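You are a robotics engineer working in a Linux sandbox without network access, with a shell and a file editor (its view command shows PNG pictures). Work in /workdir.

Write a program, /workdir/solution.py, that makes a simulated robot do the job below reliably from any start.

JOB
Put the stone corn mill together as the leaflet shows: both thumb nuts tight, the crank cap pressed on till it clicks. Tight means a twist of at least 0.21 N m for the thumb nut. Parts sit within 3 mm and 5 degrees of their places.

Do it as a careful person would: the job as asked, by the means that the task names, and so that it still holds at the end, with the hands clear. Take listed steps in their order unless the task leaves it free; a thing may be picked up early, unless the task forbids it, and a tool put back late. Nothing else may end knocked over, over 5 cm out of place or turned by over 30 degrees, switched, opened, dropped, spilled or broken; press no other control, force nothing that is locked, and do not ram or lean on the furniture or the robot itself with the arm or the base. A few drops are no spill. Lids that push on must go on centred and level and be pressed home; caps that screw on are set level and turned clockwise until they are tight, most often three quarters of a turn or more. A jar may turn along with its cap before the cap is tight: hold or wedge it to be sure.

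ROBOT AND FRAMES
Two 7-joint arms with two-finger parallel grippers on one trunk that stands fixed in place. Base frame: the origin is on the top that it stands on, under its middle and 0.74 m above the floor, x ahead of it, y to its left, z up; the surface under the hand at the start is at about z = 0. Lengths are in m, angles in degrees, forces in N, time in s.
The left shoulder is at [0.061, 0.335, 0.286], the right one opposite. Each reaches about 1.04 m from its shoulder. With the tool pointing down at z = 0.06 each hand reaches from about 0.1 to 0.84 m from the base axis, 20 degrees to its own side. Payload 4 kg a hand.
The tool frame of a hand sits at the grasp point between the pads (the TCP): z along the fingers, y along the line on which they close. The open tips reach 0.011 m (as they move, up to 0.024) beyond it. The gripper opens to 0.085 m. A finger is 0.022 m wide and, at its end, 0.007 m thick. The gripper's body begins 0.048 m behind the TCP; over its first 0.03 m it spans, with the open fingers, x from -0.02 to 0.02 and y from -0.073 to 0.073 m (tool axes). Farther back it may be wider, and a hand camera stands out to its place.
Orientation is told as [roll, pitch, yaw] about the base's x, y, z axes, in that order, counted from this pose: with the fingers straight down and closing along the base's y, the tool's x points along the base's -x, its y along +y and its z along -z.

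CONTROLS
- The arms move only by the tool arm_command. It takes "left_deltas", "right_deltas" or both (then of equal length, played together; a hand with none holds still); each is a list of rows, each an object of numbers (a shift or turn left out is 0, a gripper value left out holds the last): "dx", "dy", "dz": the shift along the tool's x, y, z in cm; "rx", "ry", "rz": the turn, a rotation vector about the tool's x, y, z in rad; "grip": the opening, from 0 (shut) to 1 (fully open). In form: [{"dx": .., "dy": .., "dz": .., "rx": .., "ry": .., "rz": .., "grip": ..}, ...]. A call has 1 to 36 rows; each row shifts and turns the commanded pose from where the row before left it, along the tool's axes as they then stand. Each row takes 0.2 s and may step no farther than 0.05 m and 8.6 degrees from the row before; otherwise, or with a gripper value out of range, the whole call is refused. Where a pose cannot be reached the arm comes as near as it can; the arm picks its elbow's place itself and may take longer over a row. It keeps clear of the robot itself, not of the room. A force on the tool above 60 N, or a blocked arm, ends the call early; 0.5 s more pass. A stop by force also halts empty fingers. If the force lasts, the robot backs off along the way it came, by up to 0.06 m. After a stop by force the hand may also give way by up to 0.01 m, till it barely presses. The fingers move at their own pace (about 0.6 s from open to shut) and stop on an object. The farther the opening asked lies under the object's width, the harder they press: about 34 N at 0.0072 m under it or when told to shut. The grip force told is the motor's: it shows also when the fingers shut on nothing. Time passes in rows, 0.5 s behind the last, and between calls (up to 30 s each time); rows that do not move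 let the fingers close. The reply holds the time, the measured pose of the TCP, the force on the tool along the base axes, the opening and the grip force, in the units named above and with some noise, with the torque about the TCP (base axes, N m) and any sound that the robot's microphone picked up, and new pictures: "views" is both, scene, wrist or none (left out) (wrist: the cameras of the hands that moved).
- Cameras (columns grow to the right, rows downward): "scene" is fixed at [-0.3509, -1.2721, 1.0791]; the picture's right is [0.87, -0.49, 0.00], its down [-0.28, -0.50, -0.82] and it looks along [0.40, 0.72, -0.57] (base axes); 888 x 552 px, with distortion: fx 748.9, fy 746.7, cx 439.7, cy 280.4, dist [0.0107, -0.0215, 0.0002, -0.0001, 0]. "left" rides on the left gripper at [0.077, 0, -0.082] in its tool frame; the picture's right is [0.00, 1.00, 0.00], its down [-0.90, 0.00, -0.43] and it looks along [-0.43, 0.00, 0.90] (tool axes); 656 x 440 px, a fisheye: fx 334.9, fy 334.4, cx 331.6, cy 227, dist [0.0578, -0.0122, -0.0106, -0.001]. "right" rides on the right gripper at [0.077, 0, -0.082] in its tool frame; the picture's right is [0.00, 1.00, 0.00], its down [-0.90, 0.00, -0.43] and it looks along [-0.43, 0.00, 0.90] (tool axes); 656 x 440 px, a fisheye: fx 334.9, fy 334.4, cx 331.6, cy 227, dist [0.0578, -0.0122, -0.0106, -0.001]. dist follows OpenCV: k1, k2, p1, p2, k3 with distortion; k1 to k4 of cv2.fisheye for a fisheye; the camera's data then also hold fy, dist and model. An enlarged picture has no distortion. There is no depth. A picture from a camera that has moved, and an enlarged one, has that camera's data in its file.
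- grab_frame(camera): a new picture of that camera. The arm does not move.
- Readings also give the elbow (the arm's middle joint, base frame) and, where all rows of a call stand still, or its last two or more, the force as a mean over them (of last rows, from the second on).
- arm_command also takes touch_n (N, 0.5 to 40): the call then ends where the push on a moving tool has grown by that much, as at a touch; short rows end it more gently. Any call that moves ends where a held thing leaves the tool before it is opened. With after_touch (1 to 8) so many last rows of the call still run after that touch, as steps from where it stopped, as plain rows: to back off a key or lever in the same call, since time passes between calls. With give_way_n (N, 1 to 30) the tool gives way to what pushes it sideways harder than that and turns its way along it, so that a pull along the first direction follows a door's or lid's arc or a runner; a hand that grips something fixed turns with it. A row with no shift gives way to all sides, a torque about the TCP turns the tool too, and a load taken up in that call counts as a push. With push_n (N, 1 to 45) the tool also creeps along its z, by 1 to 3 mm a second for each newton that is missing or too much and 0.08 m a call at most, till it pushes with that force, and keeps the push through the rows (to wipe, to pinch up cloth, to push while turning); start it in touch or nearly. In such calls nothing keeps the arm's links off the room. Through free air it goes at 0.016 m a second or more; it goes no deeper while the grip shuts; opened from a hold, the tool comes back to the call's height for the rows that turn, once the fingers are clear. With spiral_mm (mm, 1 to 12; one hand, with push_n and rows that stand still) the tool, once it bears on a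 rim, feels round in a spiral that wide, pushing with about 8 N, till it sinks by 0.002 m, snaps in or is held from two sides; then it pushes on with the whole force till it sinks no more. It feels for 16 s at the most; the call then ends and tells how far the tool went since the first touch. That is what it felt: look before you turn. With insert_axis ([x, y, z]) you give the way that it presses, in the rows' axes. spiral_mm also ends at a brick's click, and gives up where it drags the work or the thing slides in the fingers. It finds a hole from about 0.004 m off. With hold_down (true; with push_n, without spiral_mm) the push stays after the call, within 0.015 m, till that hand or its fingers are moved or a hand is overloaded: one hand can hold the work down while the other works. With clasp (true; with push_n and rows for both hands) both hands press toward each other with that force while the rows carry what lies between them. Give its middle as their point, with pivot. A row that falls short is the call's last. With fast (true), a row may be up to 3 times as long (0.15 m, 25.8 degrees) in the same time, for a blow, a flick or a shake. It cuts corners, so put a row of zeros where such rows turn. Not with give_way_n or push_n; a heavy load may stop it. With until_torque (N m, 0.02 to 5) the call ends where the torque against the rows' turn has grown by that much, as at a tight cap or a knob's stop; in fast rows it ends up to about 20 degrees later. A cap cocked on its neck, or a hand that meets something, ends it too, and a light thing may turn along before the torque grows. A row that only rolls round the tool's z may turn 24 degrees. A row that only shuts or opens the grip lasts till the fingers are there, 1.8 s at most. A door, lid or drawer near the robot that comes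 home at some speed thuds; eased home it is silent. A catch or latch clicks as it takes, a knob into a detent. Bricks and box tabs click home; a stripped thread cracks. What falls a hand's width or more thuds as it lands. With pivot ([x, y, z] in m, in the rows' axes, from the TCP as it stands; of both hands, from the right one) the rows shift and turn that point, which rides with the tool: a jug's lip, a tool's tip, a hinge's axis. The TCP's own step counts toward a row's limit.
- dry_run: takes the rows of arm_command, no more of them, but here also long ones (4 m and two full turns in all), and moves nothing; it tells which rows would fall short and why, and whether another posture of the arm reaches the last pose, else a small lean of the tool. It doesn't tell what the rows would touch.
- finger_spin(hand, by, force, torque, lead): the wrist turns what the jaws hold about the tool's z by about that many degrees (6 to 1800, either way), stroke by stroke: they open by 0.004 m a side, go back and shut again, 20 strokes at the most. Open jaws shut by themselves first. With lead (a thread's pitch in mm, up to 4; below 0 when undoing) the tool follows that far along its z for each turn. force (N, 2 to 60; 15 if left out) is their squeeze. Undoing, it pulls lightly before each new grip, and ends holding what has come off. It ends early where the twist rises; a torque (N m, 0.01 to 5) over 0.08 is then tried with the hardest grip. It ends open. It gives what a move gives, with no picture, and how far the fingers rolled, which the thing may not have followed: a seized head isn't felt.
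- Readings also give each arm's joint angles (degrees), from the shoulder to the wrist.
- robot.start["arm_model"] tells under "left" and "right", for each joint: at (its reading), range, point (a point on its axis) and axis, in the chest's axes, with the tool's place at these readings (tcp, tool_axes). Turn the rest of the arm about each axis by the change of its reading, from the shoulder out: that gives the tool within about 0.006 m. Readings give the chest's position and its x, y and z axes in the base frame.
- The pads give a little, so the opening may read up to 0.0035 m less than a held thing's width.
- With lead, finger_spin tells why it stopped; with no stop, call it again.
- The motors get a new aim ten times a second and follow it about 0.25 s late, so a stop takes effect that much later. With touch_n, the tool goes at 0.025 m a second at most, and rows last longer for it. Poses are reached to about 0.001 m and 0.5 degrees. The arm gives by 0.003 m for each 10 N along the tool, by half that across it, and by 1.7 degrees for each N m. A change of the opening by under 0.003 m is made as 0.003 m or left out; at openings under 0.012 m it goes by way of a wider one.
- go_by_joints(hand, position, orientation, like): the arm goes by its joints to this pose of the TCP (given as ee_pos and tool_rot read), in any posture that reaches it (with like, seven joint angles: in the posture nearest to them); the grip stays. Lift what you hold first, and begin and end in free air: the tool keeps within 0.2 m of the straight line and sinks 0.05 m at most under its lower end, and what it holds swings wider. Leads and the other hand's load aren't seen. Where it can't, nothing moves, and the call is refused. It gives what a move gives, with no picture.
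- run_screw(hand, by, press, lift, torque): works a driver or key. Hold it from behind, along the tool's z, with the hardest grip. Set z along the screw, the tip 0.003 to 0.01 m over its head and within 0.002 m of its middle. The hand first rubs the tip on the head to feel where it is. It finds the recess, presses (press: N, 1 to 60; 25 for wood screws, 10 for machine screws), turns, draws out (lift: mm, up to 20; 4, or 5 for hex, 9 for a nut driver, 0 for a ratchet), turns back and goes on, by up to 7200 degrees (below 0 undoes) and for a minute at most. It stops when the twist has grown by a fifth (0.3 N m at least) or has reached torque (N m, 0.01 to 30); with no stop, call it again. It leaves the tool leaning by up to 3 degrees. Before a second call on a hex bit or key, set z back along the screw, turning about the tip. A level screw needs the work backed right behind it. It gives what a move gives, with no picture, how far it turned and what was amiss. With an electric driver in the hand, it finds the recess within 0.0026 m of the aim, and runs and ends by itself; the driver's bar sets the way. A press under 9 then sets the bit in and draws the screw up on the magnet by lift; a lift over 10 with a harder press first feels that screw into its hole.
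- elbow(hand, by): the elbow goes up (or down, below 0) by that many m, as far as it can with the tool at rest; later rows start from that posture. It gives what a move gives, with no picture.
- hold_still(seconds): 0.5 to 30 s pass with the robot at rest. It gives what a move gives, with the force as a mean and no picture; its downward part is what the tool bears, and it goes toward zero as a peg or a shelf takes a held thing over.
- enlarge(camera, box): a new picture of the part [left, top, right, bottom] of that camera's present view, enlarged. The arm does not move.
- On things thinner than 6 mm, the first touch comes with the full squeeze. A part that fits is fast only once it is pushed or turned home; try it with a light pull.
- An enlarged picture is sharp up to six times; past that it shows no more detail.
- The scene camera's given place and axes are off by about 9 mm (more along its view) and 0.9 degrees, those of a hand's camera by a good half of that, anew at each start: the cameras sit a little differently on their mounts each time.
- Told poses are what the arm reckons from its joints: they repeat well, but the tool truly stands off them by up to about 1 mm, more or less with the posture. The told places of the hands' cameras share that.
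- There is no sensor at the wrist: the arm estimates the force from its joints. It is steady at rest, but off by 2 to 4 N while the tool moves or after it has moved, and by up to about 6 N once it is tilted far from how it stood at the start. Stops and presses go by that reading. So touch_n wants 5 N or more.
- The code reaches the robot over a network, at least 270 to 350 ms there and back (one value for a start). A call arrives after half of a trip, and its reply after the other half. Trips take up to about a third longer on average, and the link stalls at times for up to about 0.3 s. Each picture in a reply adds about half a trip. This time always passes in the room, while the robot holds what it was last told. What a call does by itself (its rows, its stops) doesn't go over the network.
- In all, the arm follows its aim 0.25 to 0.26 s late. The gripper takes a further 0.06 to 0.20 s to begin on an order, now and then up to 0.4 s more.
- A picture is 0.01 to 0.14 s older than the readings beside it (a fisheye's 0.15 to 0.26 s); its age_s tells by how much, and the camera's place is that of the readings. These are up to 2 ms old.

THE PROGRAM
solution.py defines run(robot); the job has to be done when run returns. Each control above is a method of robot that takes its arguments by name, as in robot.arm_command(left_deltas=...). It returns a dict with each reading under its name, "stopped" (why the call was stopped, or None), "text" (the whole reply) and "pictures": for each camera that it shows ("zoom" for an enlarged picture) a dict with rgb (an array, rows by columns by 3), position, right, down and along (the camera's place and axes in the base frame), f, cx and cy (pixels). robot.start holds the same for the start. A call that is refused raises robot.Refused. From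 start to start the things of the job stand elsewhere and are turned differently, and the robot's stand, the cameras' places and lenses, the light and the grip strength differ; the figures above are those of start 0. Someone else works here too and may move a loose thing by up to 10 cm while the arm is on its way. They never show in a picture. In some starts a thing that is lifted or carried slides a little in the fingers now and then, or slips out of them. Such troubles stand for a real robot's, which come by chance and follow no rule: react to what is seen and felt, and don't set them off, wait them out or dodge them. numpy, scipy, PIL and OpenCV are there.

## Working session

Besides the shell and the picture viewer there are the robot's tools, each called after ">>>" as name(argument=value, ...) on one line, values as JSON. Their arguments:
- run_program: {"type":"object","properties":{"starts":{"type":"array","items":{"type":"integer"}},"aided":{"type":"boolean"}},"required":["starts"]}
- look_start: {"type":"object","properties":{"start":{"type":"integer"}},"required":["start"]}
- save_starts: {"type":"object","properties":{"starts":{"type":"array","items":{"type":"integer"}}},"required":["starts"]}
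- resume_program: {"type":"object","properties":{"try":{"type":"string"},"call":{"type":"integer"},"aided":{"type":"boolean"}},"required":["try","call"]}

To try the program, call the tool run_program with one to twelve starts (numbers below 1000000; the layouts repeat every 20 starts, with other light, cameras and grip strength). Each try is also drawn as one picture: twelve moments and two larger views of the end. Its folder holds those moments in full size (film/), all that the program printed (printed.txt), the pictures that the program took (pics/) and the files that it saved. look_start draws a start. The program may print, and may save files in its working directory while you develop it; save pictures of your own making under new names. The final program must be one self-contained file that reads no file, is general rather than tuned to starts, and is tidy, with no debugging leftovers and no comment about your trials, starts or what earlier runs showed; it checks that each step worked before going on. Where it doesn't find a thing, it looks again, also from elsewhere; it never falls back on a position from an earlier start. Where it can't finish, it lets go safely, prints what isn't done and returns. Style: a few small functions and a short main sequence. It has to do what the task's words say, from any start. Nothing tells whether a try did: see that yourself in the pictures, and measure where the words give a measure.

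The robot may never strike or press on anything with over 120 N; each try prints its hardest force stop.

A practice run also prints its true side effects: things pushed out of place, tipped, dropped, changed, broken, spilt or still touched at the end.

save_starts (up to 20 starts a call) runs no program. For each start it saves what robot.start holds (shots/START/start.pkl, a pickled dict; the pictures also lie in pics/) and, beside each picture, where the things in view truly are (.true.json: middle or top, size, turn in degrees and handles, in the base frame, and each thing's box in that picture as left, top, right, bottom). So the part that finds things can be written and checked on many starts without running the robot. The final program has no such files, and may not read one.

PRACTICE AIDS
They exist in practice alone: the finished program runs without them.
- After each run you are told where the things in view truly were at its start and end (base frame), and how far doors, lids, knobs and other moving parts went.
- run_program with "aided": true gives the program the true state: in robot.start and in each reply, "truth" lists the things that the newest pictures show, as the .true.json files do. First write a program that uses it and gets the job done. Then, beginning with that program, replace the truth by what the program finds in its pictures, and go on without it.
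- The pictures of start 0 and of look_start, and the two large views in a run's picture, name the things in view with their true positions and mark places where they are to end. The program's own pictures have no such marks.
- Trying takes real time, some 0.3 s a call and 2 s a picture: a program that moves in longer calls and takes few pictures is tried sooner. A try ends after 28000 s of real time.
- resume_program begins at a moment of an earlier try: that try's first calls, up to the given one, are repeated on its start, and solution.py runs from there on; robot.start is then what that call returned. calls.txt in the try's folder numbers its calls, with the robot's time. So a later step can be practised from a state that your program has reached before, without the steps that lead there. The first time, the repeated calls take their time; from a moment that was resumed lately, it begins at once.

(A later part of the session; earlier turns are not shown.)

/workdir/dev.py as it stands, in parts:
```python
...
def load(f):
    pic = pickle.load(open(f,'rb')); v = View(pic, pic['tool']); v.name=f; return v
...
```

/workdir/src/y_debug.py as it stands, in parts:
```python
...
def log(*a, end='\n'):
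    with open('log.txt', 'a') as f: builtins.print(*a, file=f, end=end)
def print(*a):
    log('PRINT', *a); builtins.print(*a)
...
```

```bash
cd /workdir; for s in 441 442 443 444; do echo "== $s"; grep -vE "^#|found [0-9]|calibrate|^== state|fallen" runs/043_start$s/log.txt | sed 's/true-seen/ts/' | cut -c1-170 | awk 'NR<=75'; done
```

```text
== 441
    ===== trial worm
    (o057) [ts [-0.0, 0.8, 0.0] tilt 0 yaw 57 seen 0]    locate 0.92 [-0.96, -1.76] 0.25
PRINT toppled (forced)
NOW feed worm [0.477, -0.16, 0.023] yaw 124.0 tilt 90
    ===== recover worm
    ===== trial worm
PRINT the worm was not found
    ===== trial worm
    (o139) [ts [9.0, 10.7, -0.3] tilt 90 yaw 124 seen -136]    locate 0.35 [-2.13, -9.7] -1.57
    (o145) [ts [-0.3, 14.4, -1.0] tilt 90 yaw -179 seen -106]    in hand 0.39 [-0.64, 0.1, -0.45] [0.01, 0.48, 2.64]
    above 0.24
    (o153) [ts [-1.2, 23.9, -0.3] tilt 90 yaw -177 seen 91]    locate 0.41 [0.12, -8.87] -179.34
    (o159) [ts [-1.8, -0.9, 32.7] tilt 0 yaw 38 seen -165]    in hand 0.46 [-7.84, 0.16, 6.53] [-0.01, -0.73, 1.22]
    above -27.37
    (o169) [ts [0.1, 0.9, 0.0] tilt 0 yaw 38 seen -165]    locate 0.93 [-1.45, -0.95] 0.24
    (o175) [ts [0.0, 1.1, -0.0] tilt 0 yaw 38 seen -165]    in hand 0.87 [-0.66, 0.41, -0.04] [0.18, 0.02, 0.08]
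    above 0.14
RESULT worm taken in its proper grip
    ===== trial sleeve
    (o183) [ts [-0.3, 0.4, 0.0] tilt 0 yaw -36 seen 0]    locate 0.68 [-0.75, -2.39] 0.07
PRINT toppled (forced)
NOW spacer sleeve [0.323, -0.343, 0.03] yaw -155.0 tilt 0
NOW spacer sleeve [0.175, -0.241, 0.021] yaw -112.0 tilt 90
    ===== recover sleeve
PRINT the left arm did not get where it was to go
NOW spacer sleeve [0.323, -0.343, 0.03] yaw -155.0 tilt 0
NOW spacer sleeve [0.175, -0.241, 0.021] yaw -112.0 tilt 90
    ===== recover sleeve
    ===== trial sleeve
    (o252) [ts [0.2, 1.0, 0.0] tilt 0 yaw -155 seen 0]    locate 0.7 [-1.18, -1.97] 0.09
    (o258) [ts [0.5, 0.2, -0.1] tilt 0 yaw -156 seen -0]    in hand 0.62 [-0.43, 0.32, -0.02] [0.06, -0.89, 0.09]
    above -0.06
RESULT sleeve taken in its proper grip
    ===== pan
    (o266) [ts [-0.1, 0.2, 0.0] tilt 0 yaw -126 seen 1]    locate 0.67 [-1.93, -0.16] 0.8
DROP at [375.0, 107.0, 236.0]
PRINT the part slipped out of the fingers (forced)
NOW masa pan [0.375, 0.098, 0.074] yaw -128.0 tilt 46
    ===== recover pan
    ===== pan
    (o329) [ts [117.0, -129.1, 47.0] tilt 46 yaw -128 seen -0]    locate 0.25 [-1.98, 7.1] -0.04
PRINT the pan is not where it was
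    ===== pan
    (o352) [ts [-0.1, -0.0, -0.8] tilt 46 yaw -128 seen -16]    locate 0.66 [-0.34, -0.7] -0.13
    (o358) [ts [-0.5, 0.8, -0.9] tilt 0 yaw 121 seen -120]    in hand 0.68 [-0.01, 0.19, -0.07] [-0.04, 0.19, -0.08]
    above 0.55
    (o363) [ts [-0.7, 0.3, -0.3] tilt 0 yaw 120 seen -120]    seated 0.65 [0.45, -0.14, 0.33] [0.09, 0.14, -0.0]
RESULT pan home
    ===== spindle
    (o366) [ts [-2.8, 1.7, 0.5] tilt 2 yaw -89 seen 6]    locate 0.49 [2.95, -2.2] 6.23
    (o372) [ts [-0.3, 1.0, -0.4] tilt 1 yaw -96 seen -1]    in hand 0.76 [-0.34, 1.18, 0.07] [0.95, -0.37, 0.72]
    above -0.14
    (o377) [ts [-0.2, 0.2, 0.5] tilt 0 yaw -96 seen -11]    seated 0.75 [-0.04, 0.18, -0.01] [0.16, 0.1, 29.32]
RESULT spindle home
    ===== lower stone
    (o380) [ts [-98.7, 567.0, -0.0] tilt 0 yaw -90 seen 0]    locate 0.2 [1.66, 2.05] 0.0
PRINT the lower stone is not where it was
NOW lower millstone [0.227, 0.225, 0.029] yaw -90.0 tilt 0
NOW upper millstone [0.227, 0.09, 0.03] yaw -90.0 tilt 0
    ===== recover lower stone
    ===== lower stone
    (o409) [ts [-0.2, 0.0, 0.0] tilt 0 yaw -90 seen 1]    locate 0.89 [-0.79, -1.0] 0.52
DROP at [270.0, 114.0, 279.0]
PRINT the part slipped out of the fingers (forced)
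NOW lower millstone [0.266, 0.128, 0.051] yaw -86.0 tilt 28
NOW upper millstone [0.227, 0.09, 0.03] yaw -90.0 tilt 0
    ===== recover lower stone
    ===== lower stone
    (o472) [ts [-59.9, 470.2, 22.0] tilt 28 yaw -86 seen -0]    locate 0.21 [-0.14, 1.83] -0.0
PRINT the lower stone is not where it was
    ===== lower stone
    (o496) [ts [-0.4, 0.3, 0.5] tilt 28 yaw -86 seen -135]    locate 0.89 [-0.68, -1.11] 0.01
    (o502) [ts [-0.4, 0.0, -0.1] tilt 0 yaw -89 seen -135]    in hand 0.76 [-0.05, 0.12, 0.0] [0.08, 0.07, -0.16]
    above 0.01
    (o509) [ts [0.6, 0.1, 0.3] tilt 0 yaw -90 seen -135]    seated 0.82 [1.06, 0.01, -0.34] [-0.02, -0.0, 0.0]
== 442
    ===== trial worm
    (o057) [ts [-0.4, -0.1, 0.0] tilt 0 yaw -10 seen 0]    locate 0.9 [-1.57, -0.86] 0.24
PRINT toppled (forced)
NOW feed worm [0.362, -0.211, 0.023] yaw -41.0 tilt 90
    ===== recover worm
    ===== trial worm
    (o120) [ts [-87.9, 35.9, -18.0] tilt 90 yaw -41 seen 0]    locate 0.15 [-0.14, -4.9] 0.0
PRINT the worm is not where it was
    ===== trial worm
    (o143) [ts [1.1, 0.4, -0.3] tilt 90 yaw -41 seen -121]    locate 0.39 [-5.05, 2.25] 0.88
    (o149) [ts [0.7, 0.3, 1.1] tilt 90 yaw 0 seen -99]    in hand 0.91 [0.42, 0.19, 1.27] [0.02, -0.16, 0.09]
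    above -1.12
    (o156) [ts [-0.8, 0.0, -0.3] tilt 90 yaw 1 seen -90]    locate 0.71 [1.11, -0.18] -179.77
    (o162) [ts [0.0, 0.1, 0.8] tilt 90 yaw 0 seen -105]    in hand 0.91 [-0.23, 0.16, 1.02] [0.02, -0.09, 0.13]
    above -0.99
    (o169) [ts [-0.1, 0.3, -0.3] tilt 90 yaw 0 seen -90]    locate 0.71 [-0.51, -0.45] -179.98
    (o175) [ts [0.2, 0.3, 0.9] tilt 90 yaw 0 seen -146]    in hand 0.87 [-0.27, 0.11, 1.1] [0.02, -0.08, 0.03]
    above -1.18
    (o182) [ts [-0.6, 0.0, -0.3] tilt 90 yaw 0 seen -90]    locate 0.72 [1.12, -0.18] 179.94
    (o188) [ts [0.6, -0.4, 0.9] tilt 90 yaw 0 seen -142]    in hand 0.92 [0.02, 0.08, 1.19] [0.01, -0.09, 0.02]
    above -1.39
PRINT the worm cannot be taken as it has to be
    ===== trial worm
PRINT there is no way to take the worm
    ===== trial worm
    (o203) [ts [9.8, -69.5, -0.3] tilt 90 yaw 0 seen -123]    locate 0.14 [-3.67, -5.4] 0.06
PRINT the worm is not where it was
NOW feed worm [0.373, -0.289, 0.023] yaw 0.0 tilt 90
    ===== recover worm
    ===== trial worm
    (o261) [ts [-74.0, -39.8, -18.0] tilt 90 yaw 0 seen -0]    locate 0.13 [-0.98, -7.23] -0.0
PRINT the worm is not where it was
    ===== trial worm
    (o284) [ts [-1.6, 0.5, -0.3] tilt 90 yaw 0 seen 90]    locate 0.6 [-5.93, -0.29] -0.08
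    (o290) [ts [0.1, 0.5, -0.6] tilt 90 yaw 0 seen -91]    in hand 0.78 [-0.21, 0.07, 0.46] [0.01, -0.37, 0.64]
    above -0.17
    (o297) [ts [-0.4, 0.1, -0.3] tilt 90 yaw 0 seen -90]    locate 0.71 [0.8, -0.21] -179.93
    (o303) [ts [-0.4, -0.2, 0.2] tilt 90 yaw 0 seen -93]    in hand 0.81 [-0.03, 0.12, 0.51] [0.02, -0.39, 0.42]
    above -0.31
    (o310) [ts [-0.6, -0.3, -0.3] tilt 90 yaw 1 seen -90]    locate 0.71 [-0.08, 0.13] -179.75
    (o316) [ts [0.6, -0.1, 0.2] tilt 90 yaw 1 seen -99]    in hand 0.91 [-0.41, 0.11, 1.07] [0.02, -0.0, -0.1]
    above -1.33
    (o323) [ts [-0.4, -0.2, -0.3] tilt 90 yaw 0 seen -90]    locate 0.68 [-0.07, 0.03] 179.84
    (o329) [ts [-0.2, -0.1, 0.8] tilt 90 yaw 0 seen 112]    in hand 0.91 [-0.39, 0.18, 1.14] [0.02, 0.06, 0.08]
    above -1.16
PRINT the worm cannot be taken as it has to be
    ===== trial worm
    (o340) [ts [-0.5, -0.2, -0.3] tilt 90 yaw 0 seen 90]    locate 0.67 [-8.13, 0.27] -0.11
    (o346) [ts [-0.2, -0.3, 0.6] tilt 90 yaw 0 seen 86]    in hand 0.85 [-0.01, 0.09, 1.01] [0.02, -0.11, 0.24]
    above -1.04
    (o353) [ts [-0.7, -0.0, -0.3] tilt 90 yaw 0 seen 90]    locate 0.67 [1.04, -0.12] 179.87
    (o359) [ts [-0.2, -0.5, -0.2] tilt 90 yaw 0 seen 85]    in hand 0.82 [0.08, 0.14, 0.85] [0.02, -0.22, 0.34]
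    above -0.74
    (o366) [ts [-0.2, -0.6, -0.3] tilt 90 yaw 0 seen 90]    locate 0.67 [0.56, 0.5] 179.88
    (o372) [ts [-0.6, -0.2, 0.6] tilt 90 yaw 0 seen 85]    in hand 0.85 [-0.33, 0.15, 0.84] [0.02, -0.07, 0.32]
    above -0.98
    (o379) [ts [-0.6, 0.0, -0.3] tilt 90 yaw 0 seen 90]    locate 0.67 [0.05, -0.18] -179.88
    (o385) [ts [-0.6, -0.2, 0.6] tilt 90 yaw 0 seen 78]    in hand 0.94 [-0.08, 0.15, 1.1] [0.02, -0.08, 0.51]
    above -1.17
PRINT the worm cannot be taken as it has to be
    ===== trial worm
    (o396) [ts [-5.3, 33.0, -0.3] tilt 90 yaw 0 seen 99]    locate 0.24 [0.9, 4.68] -0.94
PRINT the worm is not where it was
NOW feed worm [0.373, -0.251, 0.023] yaw 0.0 tilt 90
    ===== recover worm
    ===== trial worm
    (o455) [ts [-73.7, -2.0, -18.0] tilt 90 yaw 0 seen 0]    locate 0.16 [-1.3, -7.0] 0.0
PRINT the worm is not where it was
    ===== trial worm
    (o478) [ts [-0.3, -0.7, -0.3] tilt 90 yaw 0 seen 90]    locate 0.78 [-5.98, 0.61] 0.18
    (o484) [ts [-0.7, 0.1, 0.7] tilt 90 yaw 0 seen 64]    in hand 0.82 [-0.42, 0.09, 0.73] [0.01, -0.13, 0.29]
    above -0.85
    (o491) [ts [0.0, -0.1, -0.3] tilt 90 yaw 0 seen 90]    locate 0.62 [0.4, -0.09] 180.0
    (o497) [ts [-0.9, -0.1, 0.6] tilt 90 yaw 0 seen 28]    in hand 0.93 [-0.13, 0.16, 0.99] [0.02, -0.01, 0.1]
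    above -1.29
== 443
    ===== trial worm
    (o057) [ts [-0.0, -0.1, 0.0] tilt 0 yaw 70 seen 0]    locate 0.8 [0.02, -0.89] 0.17
PRINT toppled (forced)
NOW feed worm [0.303, 0.206, 0.023] yaw 51.0 tilt 90
    ===== recover worm
    ===== trial worm
PRINT the worm was not found
    ===== trial worm
    (o139) [ts [-0.9, -1.7, -0.3] tilt 90 yaw 51 seen -32]    locate 0.54 [-3.51, -2.74] 178.17
    (o145) [ts [-0.3, 0.9, 0.6] tilt 90 yaw 0 seen 172]    in hand 0.87 [-0.42, -0.1, 0.91] [-0.01, 0.17, 0.31]
    above -0.63
    (o155) [ts [-0.3, -0.2, -0.3] tilt 90 yaw 0 seen 90]    locate 0.71 [0.51, 1.01] -179.77
    (o161) [ts [-0.4, -0.1, 0.8] tilt 90 yaw 0 seen -86]    in hand 0.92 [-0.11, 0.02, 1.35] [0.0, 0.14, -0.03]
    above -1.2
    (o168) [ts [0.2, -0.6, -0.3] tilt 90 yaw 0 seen 90]    locate 0.75 [-0.02, 0.41] -179.86
    (o174) [ts [-0.3, -0.4, 0.9] tilt 90 yaw 0 seen -91]    in hand 0.9 [-0.52, -0.01, 1.13] [-0.0, 0.12, 0.01]
    above -1.07
    (o181) [ts [0.1, -0.5, -0.3] tilt 90 yaw 0 seen 90]    locate 0.74 [-0.25, 0.27] 179.56
    (o187) [ts [-0.4, -0.4, 0.8] tilt 90 yaw 0 seen -94]    in hand 0.91 [-0.25, -0.01, 1.18] [-0.0, 0.13, 0.11]
    above -1.12
PRINT the worm cannot be taken as it has to be
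    ===== trial worm
PRINT there is no way to take the worm
    ===== trial worm
    (o203) [ts [31.7, 46.3, -0.3] tilt 90 yaw 0 seen -41]    locate 0.16 [1.72, 3.12] -0.34
PRINT the worm is not where it was
NOW feed worm [0.342, 0.259, 0.023] yaw 0.0 tilt 90
    ===== recover worm
    ===== trial worm
PRINT the worm was not found
    ===== trial worm
    (o283) [ts [0.6, -0.3, -0.3] tilt 90 yaw 0 seen 90]    locate 0.72 [-2.96, 0.24] -0.25
    (o289) [ts [0.4, 0.7, 0.1] tilt 90 yaw 0 seen -58]    in hand 0.89 [-0.27, -0.01, 1.24] [-0.0, 0.16, 0.07]
    above -1.19
    (o296) [ts [-0.3, -0.4, -0.3] tilt 90 yaw 0 seen 90]    locate 0.73 [0.27, 0.12] 179.85
    (o302) [ts [-0.5, 0.7, 0.8] tilt 90 yaw 0 seen -89]    in hand 0.9 [-0.38, 0.03, 1.13] [0.0, 0.18, 0.03]
    above -1.46
    (o309) [ts [0.1, -0.2, -0.3] tilt 90 yaw 0 seen 90]    locate 0.71 [-0.21, -0.01] 179.7
    (o315) [ts [0.6, -0.3, 0.1] tilt 90 yaw 0 seen -89]    in hand 0.91 [0.12, 0.01, 1.3] [0.0, 0.14, -0.06]
    above -1.41
    (o322) [ts [0.1, 0.2, -0.3] tilt 90 yaw 0 seen 90]    locate 0.74 [0.04, -0.41] -179.85
    (o328) [ts [0.0, 0.4, 0.6] tilt 90 yaw 0 seen -155]    in hand 0.91 [0.09, 0.01, 1.07] [0.0, 0.05, -0.07]
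    above -1.38
PRINT the worm cannot be taken as it has to be
    ===== trial worm
    (o339) [ts [0.3, 0.6, -0.3] tilt 90 yaw 0 seen -90]    locate 0.72 [-2.49, 0.6] 1.33
    (o345) [ts [0.3, -0.4, 0.0] tilt 90 yaw 0 seen -91]    in hand 0.83 [-0.28, 0.01, 0.41] [0.0, -0.31, -0.1]
    above -0.37
    (o352) [ts [-0.3, 0.2, -0.3] tilt 90 yaw 0 seen -90]    locate 0.74 [0.46, -0.48] 179.84
    (o358) [ts [-0.1, 0.4, -0.7] tilt 90 yaw 0 seen -103]    in hand 0.78 [-0.39, -0.0, 0.01] [0.0, -0.43, -0.13]
    above 0.27
    (o365) [ts [-0.1, 0.7, -0.3] tilt 90 yaw 0 seen -90]    locate 0.72 [0.17, -0.95] -179.89
    (o371) [ts [-0.4, -0.4, -1.4] tilt 90 yaw 0 seen -90]    in hand 0.82 [-0.29, -0.03, -0.05] [-0.0, -0.44, 0.11]
    above 0.36
    (o378) [ts [-0.2, -0.3, -0.3] tilt 90 yaw 0 seen -90]    locate 0.74 [-0.69, 0.03] 179.91
    (o384) [ts [-0.3, 0.1, -0.0] tilt 90 yaw 0 seen -89]    in hand 0.81 [0.09, -0.03, 0.93] [-0.0, -0.17, -0.17]
    above -0.68
PRINT the worm cannot be taken as it has to be
    ===== trial worm
    (o395) [ts [10.7, -37.0, -0.3] tilt 90 yaw 0 seen 104]    locate 0.21 [7.86, -0.48] 1.36
PRINT the worm is not where it was
NOW feed worm [0.362, 0.221, 0.023] yaw 0.0 tilt 90
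    ===== recover worm
    ===== trial worm
PRINT the worm was not found
    ===== trial worm
    (o476) [ts [-0.1, -0.2, -0.3] tilt 90 yaw 0 seen 90]    locate 0.75 [-6.69, 1.14] -0.33
    (o482) [ts [-0.1, -0.2, 1.1] tilt 90 yaw 0 seen -100]    in hand 0.95 [-0.32, -0.11, 1.28] [-0.02, 0.09, -0.19]
    above -1.11
    (o489) [ts [-0.2, -0.5, -0.3] tilt 90 yaw 0 seen 90]    locate 0.76 [0.31, 0.22] -179.92
    (o495) [ts [0.2, -0.3, 0.3] tilt 90 yaw 0 seen -94]    in hand 0.96 [-0.14, -0.05, 1.23] [-0.01, 0.08, -0.1]
    above -1.26
    (o502) [ts [-0.0, 0.0, -0.3] tilt 90 yaw 0 seen 90]    locate 0.74 [0.11, -0.29] -180.0
    (o508) [ts [-0.2, -0.3, 0.4] tilt 90 yaw 0 seen -37]    in hand 0.96 [-0.19, -0.05, 1.33] [-0.01, 0.07, -0.13]
    above -1.25
== 444
    ===== trial worm
    (o058) [ts [0.4, -0.4, 0.0] tilt 0 yaw 92 seen 0]    locate 0.87 [-0.43, -0.64] 0.08
PRINT toppled (forced)
NOW feed worm [0.522, 0.023, 0.023] yaw 59.0 tilt 90
    ===== recover worm
    ===== trial worm
PRINT the worm was not found
    ===== trial worm
    (o140) [ts [6.3, 5.6, -0.3] tilt 90 yaw 59 seen -49]    locate 0.31 [-5.4, -6.69] -0.9
    (o146) [ts [-0.5, 0.5, -1.9] tilt 0 yaw 37 seen -75]    in hand 0.54 [-0.57, 0.08, 0.23] [0.02, 0.27, 0.62]
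    above 1.25
    (o155) [ts [-0.7, -0.1, 0.0] tilt 0 yaw 37 seen -75]    locate 0.89 [0.23, 0.67] 0.06
    (o161) [ts [-0.1, 0.4, -0.4] tilt 0 yaw 37 seen -75]    in hand 0.86 [-0.26, -0.08, -0.27] [0.28, 0.2, -0.0]
    above 0.18
RESULT worm taken in its proper grip
    ===== trial sleeve
    (o169) [ts [0.2, -0.2, 0.0] tilt 0 yaw -138 seen 0]    locate 0.69 [-2.2, -0.81] 0.04
PRINT toppled (forced)
NOW spacer sleeve [0.255, -0.026, 0.03] yaw -94.0 tilt 0
NOW spacer sleeve [0.245, -0.124, 0.021] yaw -167.0 tilt 90
    ===== recover sleeve
    ===== trial sleeve
    (o233) [ts [0.4, -0.3, 0.0] tilt 0 yaw -94 seen 0]    locate 0.72 [-1.39, -1.65] 0.05
    (o239) [ts [0.6, -0.2, 0.0] tilt 0 yaw -94 seen 0]    in hand 0.6 [-0.09, -0.04, -0.4] [-0.09, -0.94, -0.01]
    above 0.3
RESULT sleeve taken in its proper grip
    ===== pan
    (o247) [ts [0.4, -0.3, -0.0] tilt 0 yaw -179 seen -1]    locate 0.55 [-1.45, -0.72] -0.67
DROP at [446.0, 258.0, 236.0]
PRINT the part slipped out of the fingers (forced)
NOW masa pan [0.446, 0.258, 0.027] yaw 178.0 tilt 0
    ===== recover pan
    ===== pan
    (o309) [ts [0.7, -0.3, -0.0] tilt 0 yaw 178 seen -2]    locate 0.69 [-2.7, -1.73] -1.57
    (o315) [ts [0.3, 0.1, -0.7] tilt 0 yaw 150 seen -30]    in hand 0.76 [0.12, -0.08, -0.5] [-0.04, -0.05, 0.01]
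    above 0.5
    (o320) [ts [1.1, -0.5, -0.4] tilt 0 yaw 150 seen -30]    seated 0.66 [0.44, -0.83, 0.42] [0.01, 0.12, -0.0]
RESULT pan home
    ===== spindle
    (o323) [ts [0.6, -0.4, 0.5] tilt 0 yaw -90 seen 1]    locate 0.82 [-0.86, 0.28] 1.06
    (o329) [ts [1.3, -1.1, -0.2] tilt 0 yaw -91 seen 0]    in hand 0.8 [-0.37, -0.06, 0.17] [-0.08, 0.18, -0.31]
    above -0.17
    (o334) [ts [0.4, -0.3, 0.5] tilt 0 yaw -91 seen -1]    seated 0.77 [0.1, -0.16, 0.04] [-0.06, -0.01, 39.32]
RESULT spindle home
    ===== lower stone
    (o337) [ts [0.7, 0.3, -0.0] tilt 0 yaw -104 seen -1]    locate 0.89 [-0.75, -0.34] -0.65
DROP at [357.0, 51.0, 278.0]
PRINT the part slipped out of the fingers (forced)
NOW lower millstone [0.171, 0.011, 0.024] yaw 19.0 tilt 8
NOW upper millstone [0.277, 0.14, 0.03] yaw -90.0 tilt 0
    ===== recover lower stone
    (o351) [ts [-200.6, 51.2, -60.9] tilt 8 yaw 19 seen 0]    seated 0.18 [0.19, -0.63, 1.85] [-0.04, -0.12, -0.0]
    ===== lower stone
    (o370) [ts [-310.6, -112.5, -5.0] tilt 8 yaw 19 seen 0]    locate 0.37 [-0.41, -2.45] 0.0
PRINT the part slipped out of the fingers
NOW lower millstone [0.171, 0.011, 0.024] yaw 19.0 tilt 8
NOW upper millstone [0.276, 0.14, 0.03] yaw -90.0 tilt 0
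    ===== recover lower stone
    ===== lower stone
    (o431) [ts [-83.4, 39.8, -5.0] tilt 8 yaw 19 seen 0]    locate 0.26 [-1.63, -2.78] 0.0
PRINT the lower stone is not where it was
    ===== lower stone
    (o453) [ts [-312.3, -116.9, -6.4] tilt 8 yaw 19 seen 45]    locate 0.29 [-0.54, -0.07] 0.03
PRINT the lower stone is not where it was
    ===== lower stone
    (o460) [ts [-312.7, -113.6, -6.8] tilt 8 yaw 19 seen -30]    locate 0.29 [-0.34, 0.33] -0.04
PRINT the lower stone is not where it was
    ===== lower stone
    (o467) [ts [-312.3, -118.0, -6.7] tilt 8 yaw 19 seen 59]    locate 0.26 [-0.38, 0.54] 0.0
PRINT the lower stone is not where it was
NOW lower millstone [0.171, 0.011, 0.024] yaw 19.0 tilt 8
NOW upper millstone [0.276, 0.14, 0.03] yaw -90.0 tilt 0
    ===== recover lower stone
    ===== lower stone
    (o511) [ts [-310.0, -112.8, -5.0] tilt 8 yaw 19 seen -0]    locate 0.36 [-0.96, -2.22] -0.03
```

```bash
cd /workdir; f(){ grep -E "PRINT|^NOW|RESULT|locate|DROP|above" runs/043_start$1/log.txt | grep -v "above -\?[01]\." | sed 's/true-seen/ts/; s/^ *//; s/PRINT //' | cut -c1-130; }; echo == 441; f 441 | sed -n '/lower stone home/,$p' | head -40; echo == 442;  f 442 | sed -n '/gave up on the worm/,$p' | head -50;  echo == 443; f 443 | sed -n '/spindle home/,$p' | head -14; for s in 446 448; do echo "== $s"; f $s | head -42; done; echo == 447; f 447 | head -16;  f 447 | sed -n '/DROP/,$p' | head -20
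```

```text
== 441
RESULT lower stone home
(o513) [ts [0.2, 0.2, 0.5] tilt 0 yaw -90 seen 1]    locate 0.85 [-1.19, -0.21] 0.68
DROP at [294.0, -38.0, 276.0]
the part slipped out of the fingers (forced)
NOW lower millstone [0.323, -0.09, 0.083] yaw -90.0 tilt 0
NOW upper millstone [0.216, 0.047, 0.03] yaw 9.0 tilt 178
the upper stone was not found
(o598) [ts [-61.3, 133.8, -31.8] tilt 178 yaw 9 seen 1]    locate 0.23 [2.0, 3.26] 0.57
the upper stone is not where it was
(o605) [ts [-152.5, 124.1, -38.9] tilt 178 yaw 9 seen -165]    locate 0.37 [-4.37, 0.53] -0.31
the upper stone is not in the fingers
the left arm did not get where it was to go
NOW lower millstone [0.322, -0.09, 0.083] yaw -94.0 tilt 0
NOW upper millstone [0.216, 0.047, 0.03] yaw 9.0 tilt 178
the upper stone was not found
(o696) [ts [-147.1, 122.0, -30.1] tilt 178 yaw 9 seen -166]    locate 0.3 [-9.91, 3.14] -1.25
the upper stone is not where it was
the left arm did not get where it was to go
NOW lower millstone [0.323, -0.09, 0.083] yaw -94.0 tilt 0
NOW upper millstone [0.216, 0.047, 0.03] yaw 9.0 tilt 178
the upper stone was not found
(o783) [ts [-69.2, 109.5, -35.6] tilt 178 yaw 9 seen -31]    locate 0.32 [1.51, -0.87] -0.14
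the upper stone is not in the fingers
(o793) [ts [-60.1, 124.3, -30.9] tilt 178 yaw 9 seen -16]    locate 0.32 [-1.54, -2.46] -0.68
the upper stone is not in the fingers
(o803) [ts [-148.6, 124.6, -37.1] tilt 178 yaw 9 seen -166]    locate 0.36 [-7.53, 2.35] -0.8
the upper stone is not in the fingers
NOW lower millstone [0.322, -0.089, 0.083] yaw -90.0 tilt 0
NOW upper millstone [0.216, 0.046, 0.03] yaw 9.0 tilt 178
the upper stone was not found
(o887) [ts [-145.7, 117.7, -36.0] tilt 178 yaw 9 seen -165]    locate 0.34 [-10.54, 4.21] -0.21
the upper stone is not in the fingers
there is no way to take the upper stone
the left arm met something and backed off
RESULT gave up on the upper stone
== 442
RESULT gave up on the worm
(o709) [ts [-0.5, 0.4, 0.0] tilt 0 yaw 37 seen 0]    locate 0.71 [-0.5, -1.36] 0.12
toppled (forced)
NOW spacer sleeve [0.305, -0.309, 0.03] yaw 26.0 tilt 0
NOW spacer sleeve [0.453, -0.262, 0.03] yaw -4.0 tilt 0
(o772) [ts [-0.6, 0.5, 0.0] tilt 0 yaw 26 seen 0]    locate 0.76 [-0.38, -1.53] 0.07
RESULT sleeve taken in its proper grip
(o786) [ts [0.0, -0.1, -0.0] tilt 0 yaw -137 seen -1]    locate 0.71 [-3.04, -0.92] -1.17
DROP at [440.0, 203.0, 236.0]
the part slipped out of the fingers (forced)
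NOW masa pan [0.434, 0.196, 0.043] yaw -148.0 tilt 13
(o848) [ts [1.2, 0.4, 16.0] tilt 13 yaw -148 seen -0]    locate 0.36 [-3.2, -4.35] -0.1
something is in the way of the fingers at the pan
(o873) [ts [-0.1, -0.3, 0.3] tilt 13 yaw -147 seen -45]    locate 0.68 [-1.1, -1.2] 0.35
RESULT pan home
(o887) [ts [-0.3, -0.4, 0.5] tilt 0 yaw -90 seen 3]    locate 0.82 [-0.16, 0.85] 2.95
RESULT spindle home
(o901) [ts [0.1, 0.0, 0.0] tilt 0 yaw -173 seen 0]    locate 0.94 [-0.06, -0.01] 0.12
DROP at [285.0, 318.0, 279.0]
the part slipped out of the fingers (forced)
NOW lower millstone [0.28, 0.313, 0.029] yaw -171.0 tilt 0
NOW upper millstone [0.277, 0.14, 0.03] yaw -90.0 tilt 0
(o963) [ts [-0.1, -0.1, -0.0] tilt 0 yaw -171 seen -0]    locate 0.93 [0.06, -0.92] -0.08
RESULT lower stone home
(o979) [ts [0.1, -0.2, 0.5] tilt 0 yaw -90 seen 0]    locate 0.95 [-1.09, 0.17] 0.48
DROP at [281.0, 146.0, 276.0]
the part slipped out of the fingers (forced)
NOW lower millstone [0.374, -0.04, 0.083] yaw -155.0 tilt 0
NOW upper millstone [0.275, 0.141, 0.03] yaw -89.0 tilt 0
(o1041) [ts [-0.0, -0.4, 0.5] tilt 0 yaw -89 seen 0]    locate 0.94 [-0.98, -0.57] 0.48
the part slipped out of the fingers
NOW lower millstone [0.374, -0.04, 0.083] yaw -155.0 tilt 0
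NOW upper millstone [0.275, 0.142, 0.03] yaw -91.0 tilt 0
(o1102) [ts [-0.3, 0.3, 0.5] tilt 0 yaw -91 seen -0]    locate 0.94 [-0.71, -0.32] -0.22
RESULT upper stone home
== 443
RESULT spindle home
(o811) [ts [0.5, -0.3, 0.0] tilt 0 yaw -62 seen 0]    locate 0.88 [-0.52, 0.28] 0.19
DROP at [284.0, 128.0, 279.0]
the part slipped out of the fingers (forced)
NOW lower millstone [0.271, 0.139, 0.056] yaw -34.0 tilt 11
NOW upper millstone [0.227, 0.19, 0.03] yaw -90.0 tilt 0
(o876) [ts [89.9, 93.0, 27.0] tilt 11 yaw -34 seen -0]    locate 0.27 [-0.86, -4.05] -0.02
the lower stone is not where it was
there is no way to take the lower stone
(o903) [ts [-4.4, 127.1, -9.1] tilt 11 yaw -34 seen 0]    locate 0.29 [0.77, 1.32] 0.31
the lower stone is not where it was
there is no way to take the lower stone
NOW lower millstone [0.271, 0.139, 0.056] yaw -34.0 tilt 11
NOW upper millstone [0.227, 0.19, 0.03] yaw -90.0 tilt 0
== 446
(o057) [ts [-0.1, -0.1, 0.0] tilt 0 yaw -8 seen 0]    locate 0.91 [0.11, 0.07] 0.15
toppled (forced)
NOW feed worm [0.489, -0.143, 0.023] yaw -74.0 tilt 90
there is no way to take the worm
(o124) [ts [3.6, -4.6, -0.3] tilt 90 yaw -74 seen 29]    locate 0.36 [-5.34, 7.45] -0.97
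above 9.74
(o140) [ts [0.6, -0.1, 0.0] tilt 0 yaw 173 seen -165]    locate 0.93 [-1.63, -0.03] 0.23
RESULT worm taken in its proper grip
(o153) [ts [-0.1, -0.5, 0.0] tilt 0 yaw 138 seen 0]    locate 0.71 [-0.9, -1.52] 0.06
toppled (forced)
NOW spacer sleeve [0.276, -0.302, 0.021] yaw 133.0 tilt 90
NOW spacer sleeve [0.311, -0.257, 0.03] yaw -19.0 tilt 0
(o216) [ts [0.1, -0.2, -0.0] tilt 0 yaw -19 seen -0]    locate 0.75 [-1.09, -0.83] -0.03
the sleeve is not in the fingers
(o241) [ts [-0.6, -0.9, -1.0] tilt 90 yaw 133 seen 43]    locate 0.51 [-0.46, 0.29] -0.47
the left arm did not get where it was to go
NOW spacer sleeve [0.322, -0.273, 0.049] yaw 135.0 tilt 37
NOW spacer sleeve [0.408, -0.23, 0.03] yaw -65.0 tilt 0
(o309) [ts [-0.5, -0.4, 0.0] tilt 0 yaw -65 seen -0]    locate 0.74 [0.47, 0.4] -0.0
RESULT sleeve taken in its proper grip
(o323) [ts [0.1, -0.3, -0.0] tilt 0 yaw 127 seen -1]    locate 0.69 [-1.12, 1.27] -1.11
DROP at [478.0, 313.0, 236.0]
the part slipped out of the fingers (forced)
NOW masa pan [0.479, 0.313, 0.027] yaw 130.0 tilt 0
(o385) [ts [-0.2, 0.4, -0.0] tilt 0 yaw 130 seen -2]    locate 0.69 [-0.77, 0.58] -1.72
RESULT pan home
(o399) [ts [0.1, -0.2, 0.5] tilt 0 yaw -90 seen 0]    locate 0.83 [0.15, -0.12] 0.25
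RESULT spindle home
(o413) [ts [0.3, -0.4, 0.0] tilt 0 yaw -147 seen 1]    locate 0.86 [-0.28, 0.37] 0.63
DROP at [334.0, 110.0, 279.0]
the part slipped out of the fingers (forced)
NOW lower millstone [0.269, 0.304, 0.029] yaw -156.0 tilt 0
NOW upper millstone [0.277, 0.14, 0.03] yaw -90.0 tilt 0
(o443) [ts [-0.1, -0.4, 0.0] tilt 0 yaw -156 seen 1]    locate 0.91 [-0.94, 0.39] 0.5
RESULT lower stone home
(o460) [ts [0.1, -0.3, 0.5] tilt 0 yaw -90 seen 0]    locate 0.96 [-1.14, 0.29] 0.05
DROP at [281.0, 145.0, 276.0]
the part slipped out of the fingers (forced)
NOW lower millstone [0.374, -0.04, 0.083] yaw -142.0 tilt 0
NOW upper millstone [0.275, 0.14, 0.03] yaw -88.0 tilt 0
(o490) [ts [-0.3, -0.4, 0.5] tilt 0 yaw -88 seen 1]    locate 0.94 [-0.74, 0.43] 0.52
RESULT upper stone home
== 448
(o056) [ts [-0.4, -0.8, 0.0] tilt 0 yaw -30 seen 0]    locate 0.9 [0.35, -1.19] 0.18
toppled (forced)
NOW feed worm [0.442, -0.189, 0.023] yaw 111.0 tilt 90
the worm was not found
(o140) [ts [2.3, 0.4, -0.3] tilt 90 yaw 111 seen -164]    locate 0.28 [-6.57, -11.45] 179.28
the worm is not where it was
(o148) [ts [-0.6, -2.0, -0.3] tilt 90 yaw 111 seen 18]    locate 0.59 [-3.78, -9.13] -177.85
(o162) [ts [-0.2, -0.4, -0.3] tilt 90 yaw 180 seen 89]    locate 0.77 [0.57, 0.19] 179.3
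above 7.24
(o177) [ts [0.0, -0.2, 0.0] tilt 180 yaw 83 seen -165]    locate 0.92 [0.69, 0.05] 0.24
RESULT worm taken in its proper grip
(o191) [ts [-0.4, 0.2, 0.0] tilt 0 yaw -15 seen 0]    locate 0.62 [-1.59, -2.17] 0.04
toppled (forced)
NOW spacer sleeve [0.192, -0.09, 0.021] yaw 23.0 tilt 90
NOW spacer sleeve [0.256, -0.36, 0.03] yaw -43.0 tilt 0
(o254) [ts [-0.6, -0.4, 0.0] tilt 0 yaw -43 seen 0]    locate 0.71 [-1.4, -1.59] 0.12
RESULT sleeve taken in its proper grip
(o268) [ts [0.2, -0.4, -0.0] tilt 0 yaw -85 seen -1]    locate 0.65 [-3.18, 0.44] -0.59
DROP at [352.0, 80.0, 235.0]
the part slipped out of the fingers (forced)
NOW masa pan [0.366, 0.16, 0.027] yaw -100.0 tilt 0
(o332) [ts [0.4, 0.4, -0.0] tilt 0 yaw -100 seen -2]    locate 0.69 [-0.41, -2.45] -1.61
RESULT pan home
(o347) [ts [0.2, -0.8, 0.5] tilt 0 yaw -90 seen -1]    locate 0.78 [-0.09, -0.1] -1.53
RESULT spindle home
(o362) [ts [-0.1, -0.1, 0.0] tilt 0 yaw -108 seen 0]    locate 0.86 [0.13, -0.89] 0.43
DROP at [270.0, 109.0, 279.0]
the part slipped out of the fingers (forced)
NOW lower millstone [0.263, 0.099, 0.029] yaw -89.0 tilt 0
NOW upper millstone [0.179, 0.028, 0.03] yaw -174.0 tilt 0
(o391) [ts [0.2, -0.3, 0.0] tilt 0 yaw -89 seen 0]    locate 0.85 [-1.2, -0.67] 0.49
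RESULT lower stone home
(o409) [ts [0.2, 0.3, 0.5] tilt 0 yaw -174 seen -0]    locate 0.93 [-1.17, -0.32] -0.39
DROP at [190.0, 26.0, 276.0]
the part slipped out of the fingers (forced)
NOW lower millstone [0.324, -0.09, 0.083] yaw 50.0 tilt 0
NOW upper millstone [0.178, 0.029, 0.03] yaw -172.0 tilt 0
(o440) [ts [-0.1, 0.2, 0.5] tilt 0 yaw -172 seen -0]    locate 0.92 [-1.95, -1.15] -0.15
RESULT upper stone home
== 447
(o058) [ts [-0.2, -0.4, -0.0] tilt 0 yaw -65 seen -0]    locate 0.88 [0.15, -1.65] -0.02
toppled (forced)
NOW feed worm [0.553, -0.033, 0.011] yaw 1.0 tilt 90
the worm was not found
(o140) [ts [0.9, -36.9, -48.0] tilt 90 yaw 1 seen -0]    locate 0.17 [6.32, -4.85] -0.01
the worm is not where it was
(o147) [ts [65.1, -157.6, -12.3] tilt 90 yaw 1 seen -119]    locate 0.25 [-2.06, -9.63] -179.64
the worm is not where it was
(o154) [ts [66.4, -163.0, -12.3] tilt 90 yaw 1 seen -136]    locate 0.19 [-6.21, -0.26] 178.43
the worm is not where it was
NOW feed worm [0.553, -0.033, 0.011] yaw 1.0 tilt 90
the worm was not found
(o235) [ts [176.7, -91.3, -48.0] tilt 90 yaw 1 seen 0]    locate 0.22 [3.37, 0.65] 0.01
the worm is not where it was
(o242) [ts [64.5, -174.8, -12.3] tilt 90 yaw 1 seen 84]    locate 0.15 [-8.83, 7.43] 177.45
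the worm is not where it was
DROP at [404.0, 94.0, 236.0]
the part slipped out of the fingers (forced)
NOW masa pan [0.565, 0.098, 0.055] yaw 31.0 tilt 24
the pan was not found
(o601) [ts [192.9, 134.4, 18.7] tilt 24 yaw 31 seen 165]    locate 0.24 [-6.78, -0.75] 0.12
the pan is not where it was
the right arm did not get where it was to go
NOW masa pan [0.565, 0.098, 0.055] yaw 31.0 tilt 24
the right arm did not get where it was to go
NOW masa pan [0.565, 0.098, 0.055] yaw 31.0 tilt 24
the pan was not found
(o694) [ts [170.5, 137.4, -13.1] tilt 24 yaw 31 seen -178]    locate 0.3 [1.19, -6.33] 1.58
the pan is not where it was
the right arm did not get where it was to go
NOW masa pan [0.565, 0.098, 0.055] yaw 31.0 tilt 24
the pan was not found
(o780) [ts [170.9, 136.9, -13.8] tilt 24 yaw 31 seen -178]    locate 0.3 [0.87, -6.24] 1.66
the pan is not where it was
(o787) [ts [171.1, 144.8, -8.8] tilt 24 yaw 31 seen 165]    locate 0.32 [1.65, -4.87] 0.41
the pan is not in the fingers
```

```bash
cd /workdir; cat > st5.py <<'E'
import re,glob,collections,numpy as np
T=collections.defaultdict(list);F=collections.defaultdict(list)
for f in sorted(glob.glob('runs/03[49]*/log.txt')+glob.glob('runs/04[23]*/log.txt')):
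    name=None
    for l in open(f):
        m=re.search(r'===== (?:trial )?([a-z ]+)$',l.strip())
        if m and 'recover' not in l: name=m.group(1); first=True
        m=re.search(r'true-seen \[([^]]*)\] tilt (\d+).*locate ([0-9.]+)',l)
        if m and name:
            e=np.linalg.norm(eval(m.group(1))); t=int(m.group(2)); k=name+('' if t<3 else ' fallen')
            (T if e<3 else F)[k].append((float(m.group(3)),round(e)))
for k in sorted(set(T)|set(F)): print(k,len(T[k]),'true min',[q for q,e in sorted(T[k])[:6]],' false max',sorted(F[k])[::-1][:8])
E
python3 st5.py
```

```text
cap 15 true min [0.49, 0.52, 0.52, 0.56, 0.56, 0.58]  false max [(0.38, 199)]
crank 26 true min [0.42, 0.51, 0.65, 0.67, 0.67, 0.67]  false max [(0.49, 5), (0.47, 5), (0.46, 4)]
hopper 26 true min [0.64, 0.69, 0.69, 0.7, 0.72, 0.73]  false max []
hopper fallen 0 true min []  false max [(0.26, 14)]
lower stone 36 true min [0.62, 0.68, 0.76, 0.82, 0.85, 0.86]  false max [(0.21, 580), (0.2, 576)]
lower stone fallen 1 true min [0.89]  false max [(0.38, 330), (0.37, 330), (0.36, 330), (0.35, 5), (0.32, 173), (0.31, 128), (0.31, 127), (0.29, 334)]
pan 43 true min [0.55, 0.55, 0.59, 0.6, 0.61, 0.62]  false max [(0.3, 363), (0.29, 357), (0.27, 358), (0.27, 222), (0.27, 218), (0.26, 357), (0.26, 216), (0.25, 355)]
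pan fallen 2 true min [0.66, 0.68]  false max [(0.36, 16), (0.32, 224), (0.3, 219), (0.3, 219), (0.26, 201), (0.25, 180), (0.24, 239), (0.24, 236)]
sleeve 77 true min [0.61, 0.62, 0.62, 0.62, 0.63, 0.63]  false max [(0.32, 151), (0.2, 152), (0.2, 75), (0.17, 52)]
sleeve fallen 1 true min [0.51]  false max []
spindle 32 true min [0.66, 0.74, 0.76, 0.78, 0.78, 0.78]  false max [(0.49, 3)]
thumb nut 48 true min [0.57, 0.58, 0.6, 0.62, 0.62, 0.62]  false max [(0.17, 57)]
upper stone 36 true min [0.69, 0.69, 0.75, 0.8, 0.85, 0.86]  false max [(0.11, 88)]
upper stone fallen 0 true min []  false max [(0.37, 200), (0.36, 197), (0.34, 191), (0.32, 141), (0.32, 134), (0.3, 193), (0.23, 151)]
worm 40 true min [0.75, 0.8, 0.8, 0.82, 0.84, 0.86]  false max []
worm fallen 48 true min [0.28, 0.39, 0.54, 0.58, 0.59, 0.6]  false max [(0.41, 24), (0.36, 6), (0.35, 14), (0.33, 54), (0.31, 8), (0.25, 183), (0.25, 171), (0.24, 33)]
```

```bash
cd /workdir; python3 - <<'E'
import pickle,glob,re,numpy as np
s=pickle.load(open(sorted(glob.glob('shots/*/start.pkl'))[0],'rb'))
m=s['arm_model']['left']; print([j['range'] for j in (m['joints'] if 'joints' in m else m) if isinstance(j,dict)])
Q=[]
for f in glob.glob('runs/039*/log.txt'):
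    for l in open(f):
        m=re.search(r' q(\[[^]]*\])',l)
        if m: Q.append(eval(m.group(1)))
Q=np.array(Q); print(Q.min(0),Q.max(0),np.percentile(Q[:,0],[99,99.9]))
E
grep -E "===== lower|== state|fallen|no way|locate" runs/043_start443/log.txt | sed -n '/===== lower/,$p' | cut -c1-150 | head -28; grep -E "== state|cannot" runs/043_start442/log.txt | head -8
```

```text
[]
[ -58   -7  -65   46  -55    7 -112] [ 71  59  32 141  70  90 115] [63.8 71. ]
    ===== lower stone
== state 808 after call 808
    (o811) [true-seen [0.5, -0.3, 0.0] tilt 0 yaw -62 seen 0]    locate 0.88 [-0.52, 0.28] 0.19
== state 818 after call 818
    ===== lower stone
== state 873 after call 873
    (o876) [true-seen [89.9, 93.0, 27.0] tilt 11 yaw -34 seen -0]    locate 0.27 [-0.86, -4.05] -0.02
    fallen 0.36 0.5 [300.08, 19.69, 47.94] 44.86 -16.28
    fallen 0.34 0.47 [302.02, 25.16, 45.36] 44.59 -30.37
    fallen 0.34 0.45 [297.96, 11.27, 47.6] 48.1 -1.21
    fallen 0.3 0.51 [303.5, 30.07, 45.38] 45.47 -44.19
    fallen 0.3 0.46 [305.18, 21.42, 32.65] 33.63 -32.15
    fallen 0.3 0.45 [303.09, 17.38, 34.61] 33.94 -17.66
    fallen 0.3 0.43 [298.62, 5.44, 43.82] 46.89 14.38
    fallen 0.29 0.42 [306.69, 25.46, 32.99] 35.62 -44.24
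    fallen 0.29 0.47 [302.12, 10.75, 36.14] 34.37 1.15
    fallen 0.28 0.56 [287.39, 10.75, 53.67] 48.31 -179.99
    fallen 0.28 0.5 [312.88, 40.73, 37.65] 32.63 -55.77
    fallen 0.27 0.52 [350.85, -11.51, 39.33] 33.58 146.88
    ===== lower stone
== state 896 after call 896
PRINT there is no way to take the lower stone
    ===== lower stone
== state 900 after call 900
    (o903) [true-seen [-4.4, 127.1, -9.1] tilt 11 yaw -34 seen 0]    locate 0.29 [0.77, 1.32] 0.31
    ===== lower stone
== state 907 after call 907
PRINT there is no way to take the lower stone
== state 54 after call 54
== state 65 after call 65
== state 117 after call 117
== state 139 after call 139
PRINT the worm cannot be taken as it has to be
== state 196 after call 196
== state 200 after call 200
== state 208 after call 208
```

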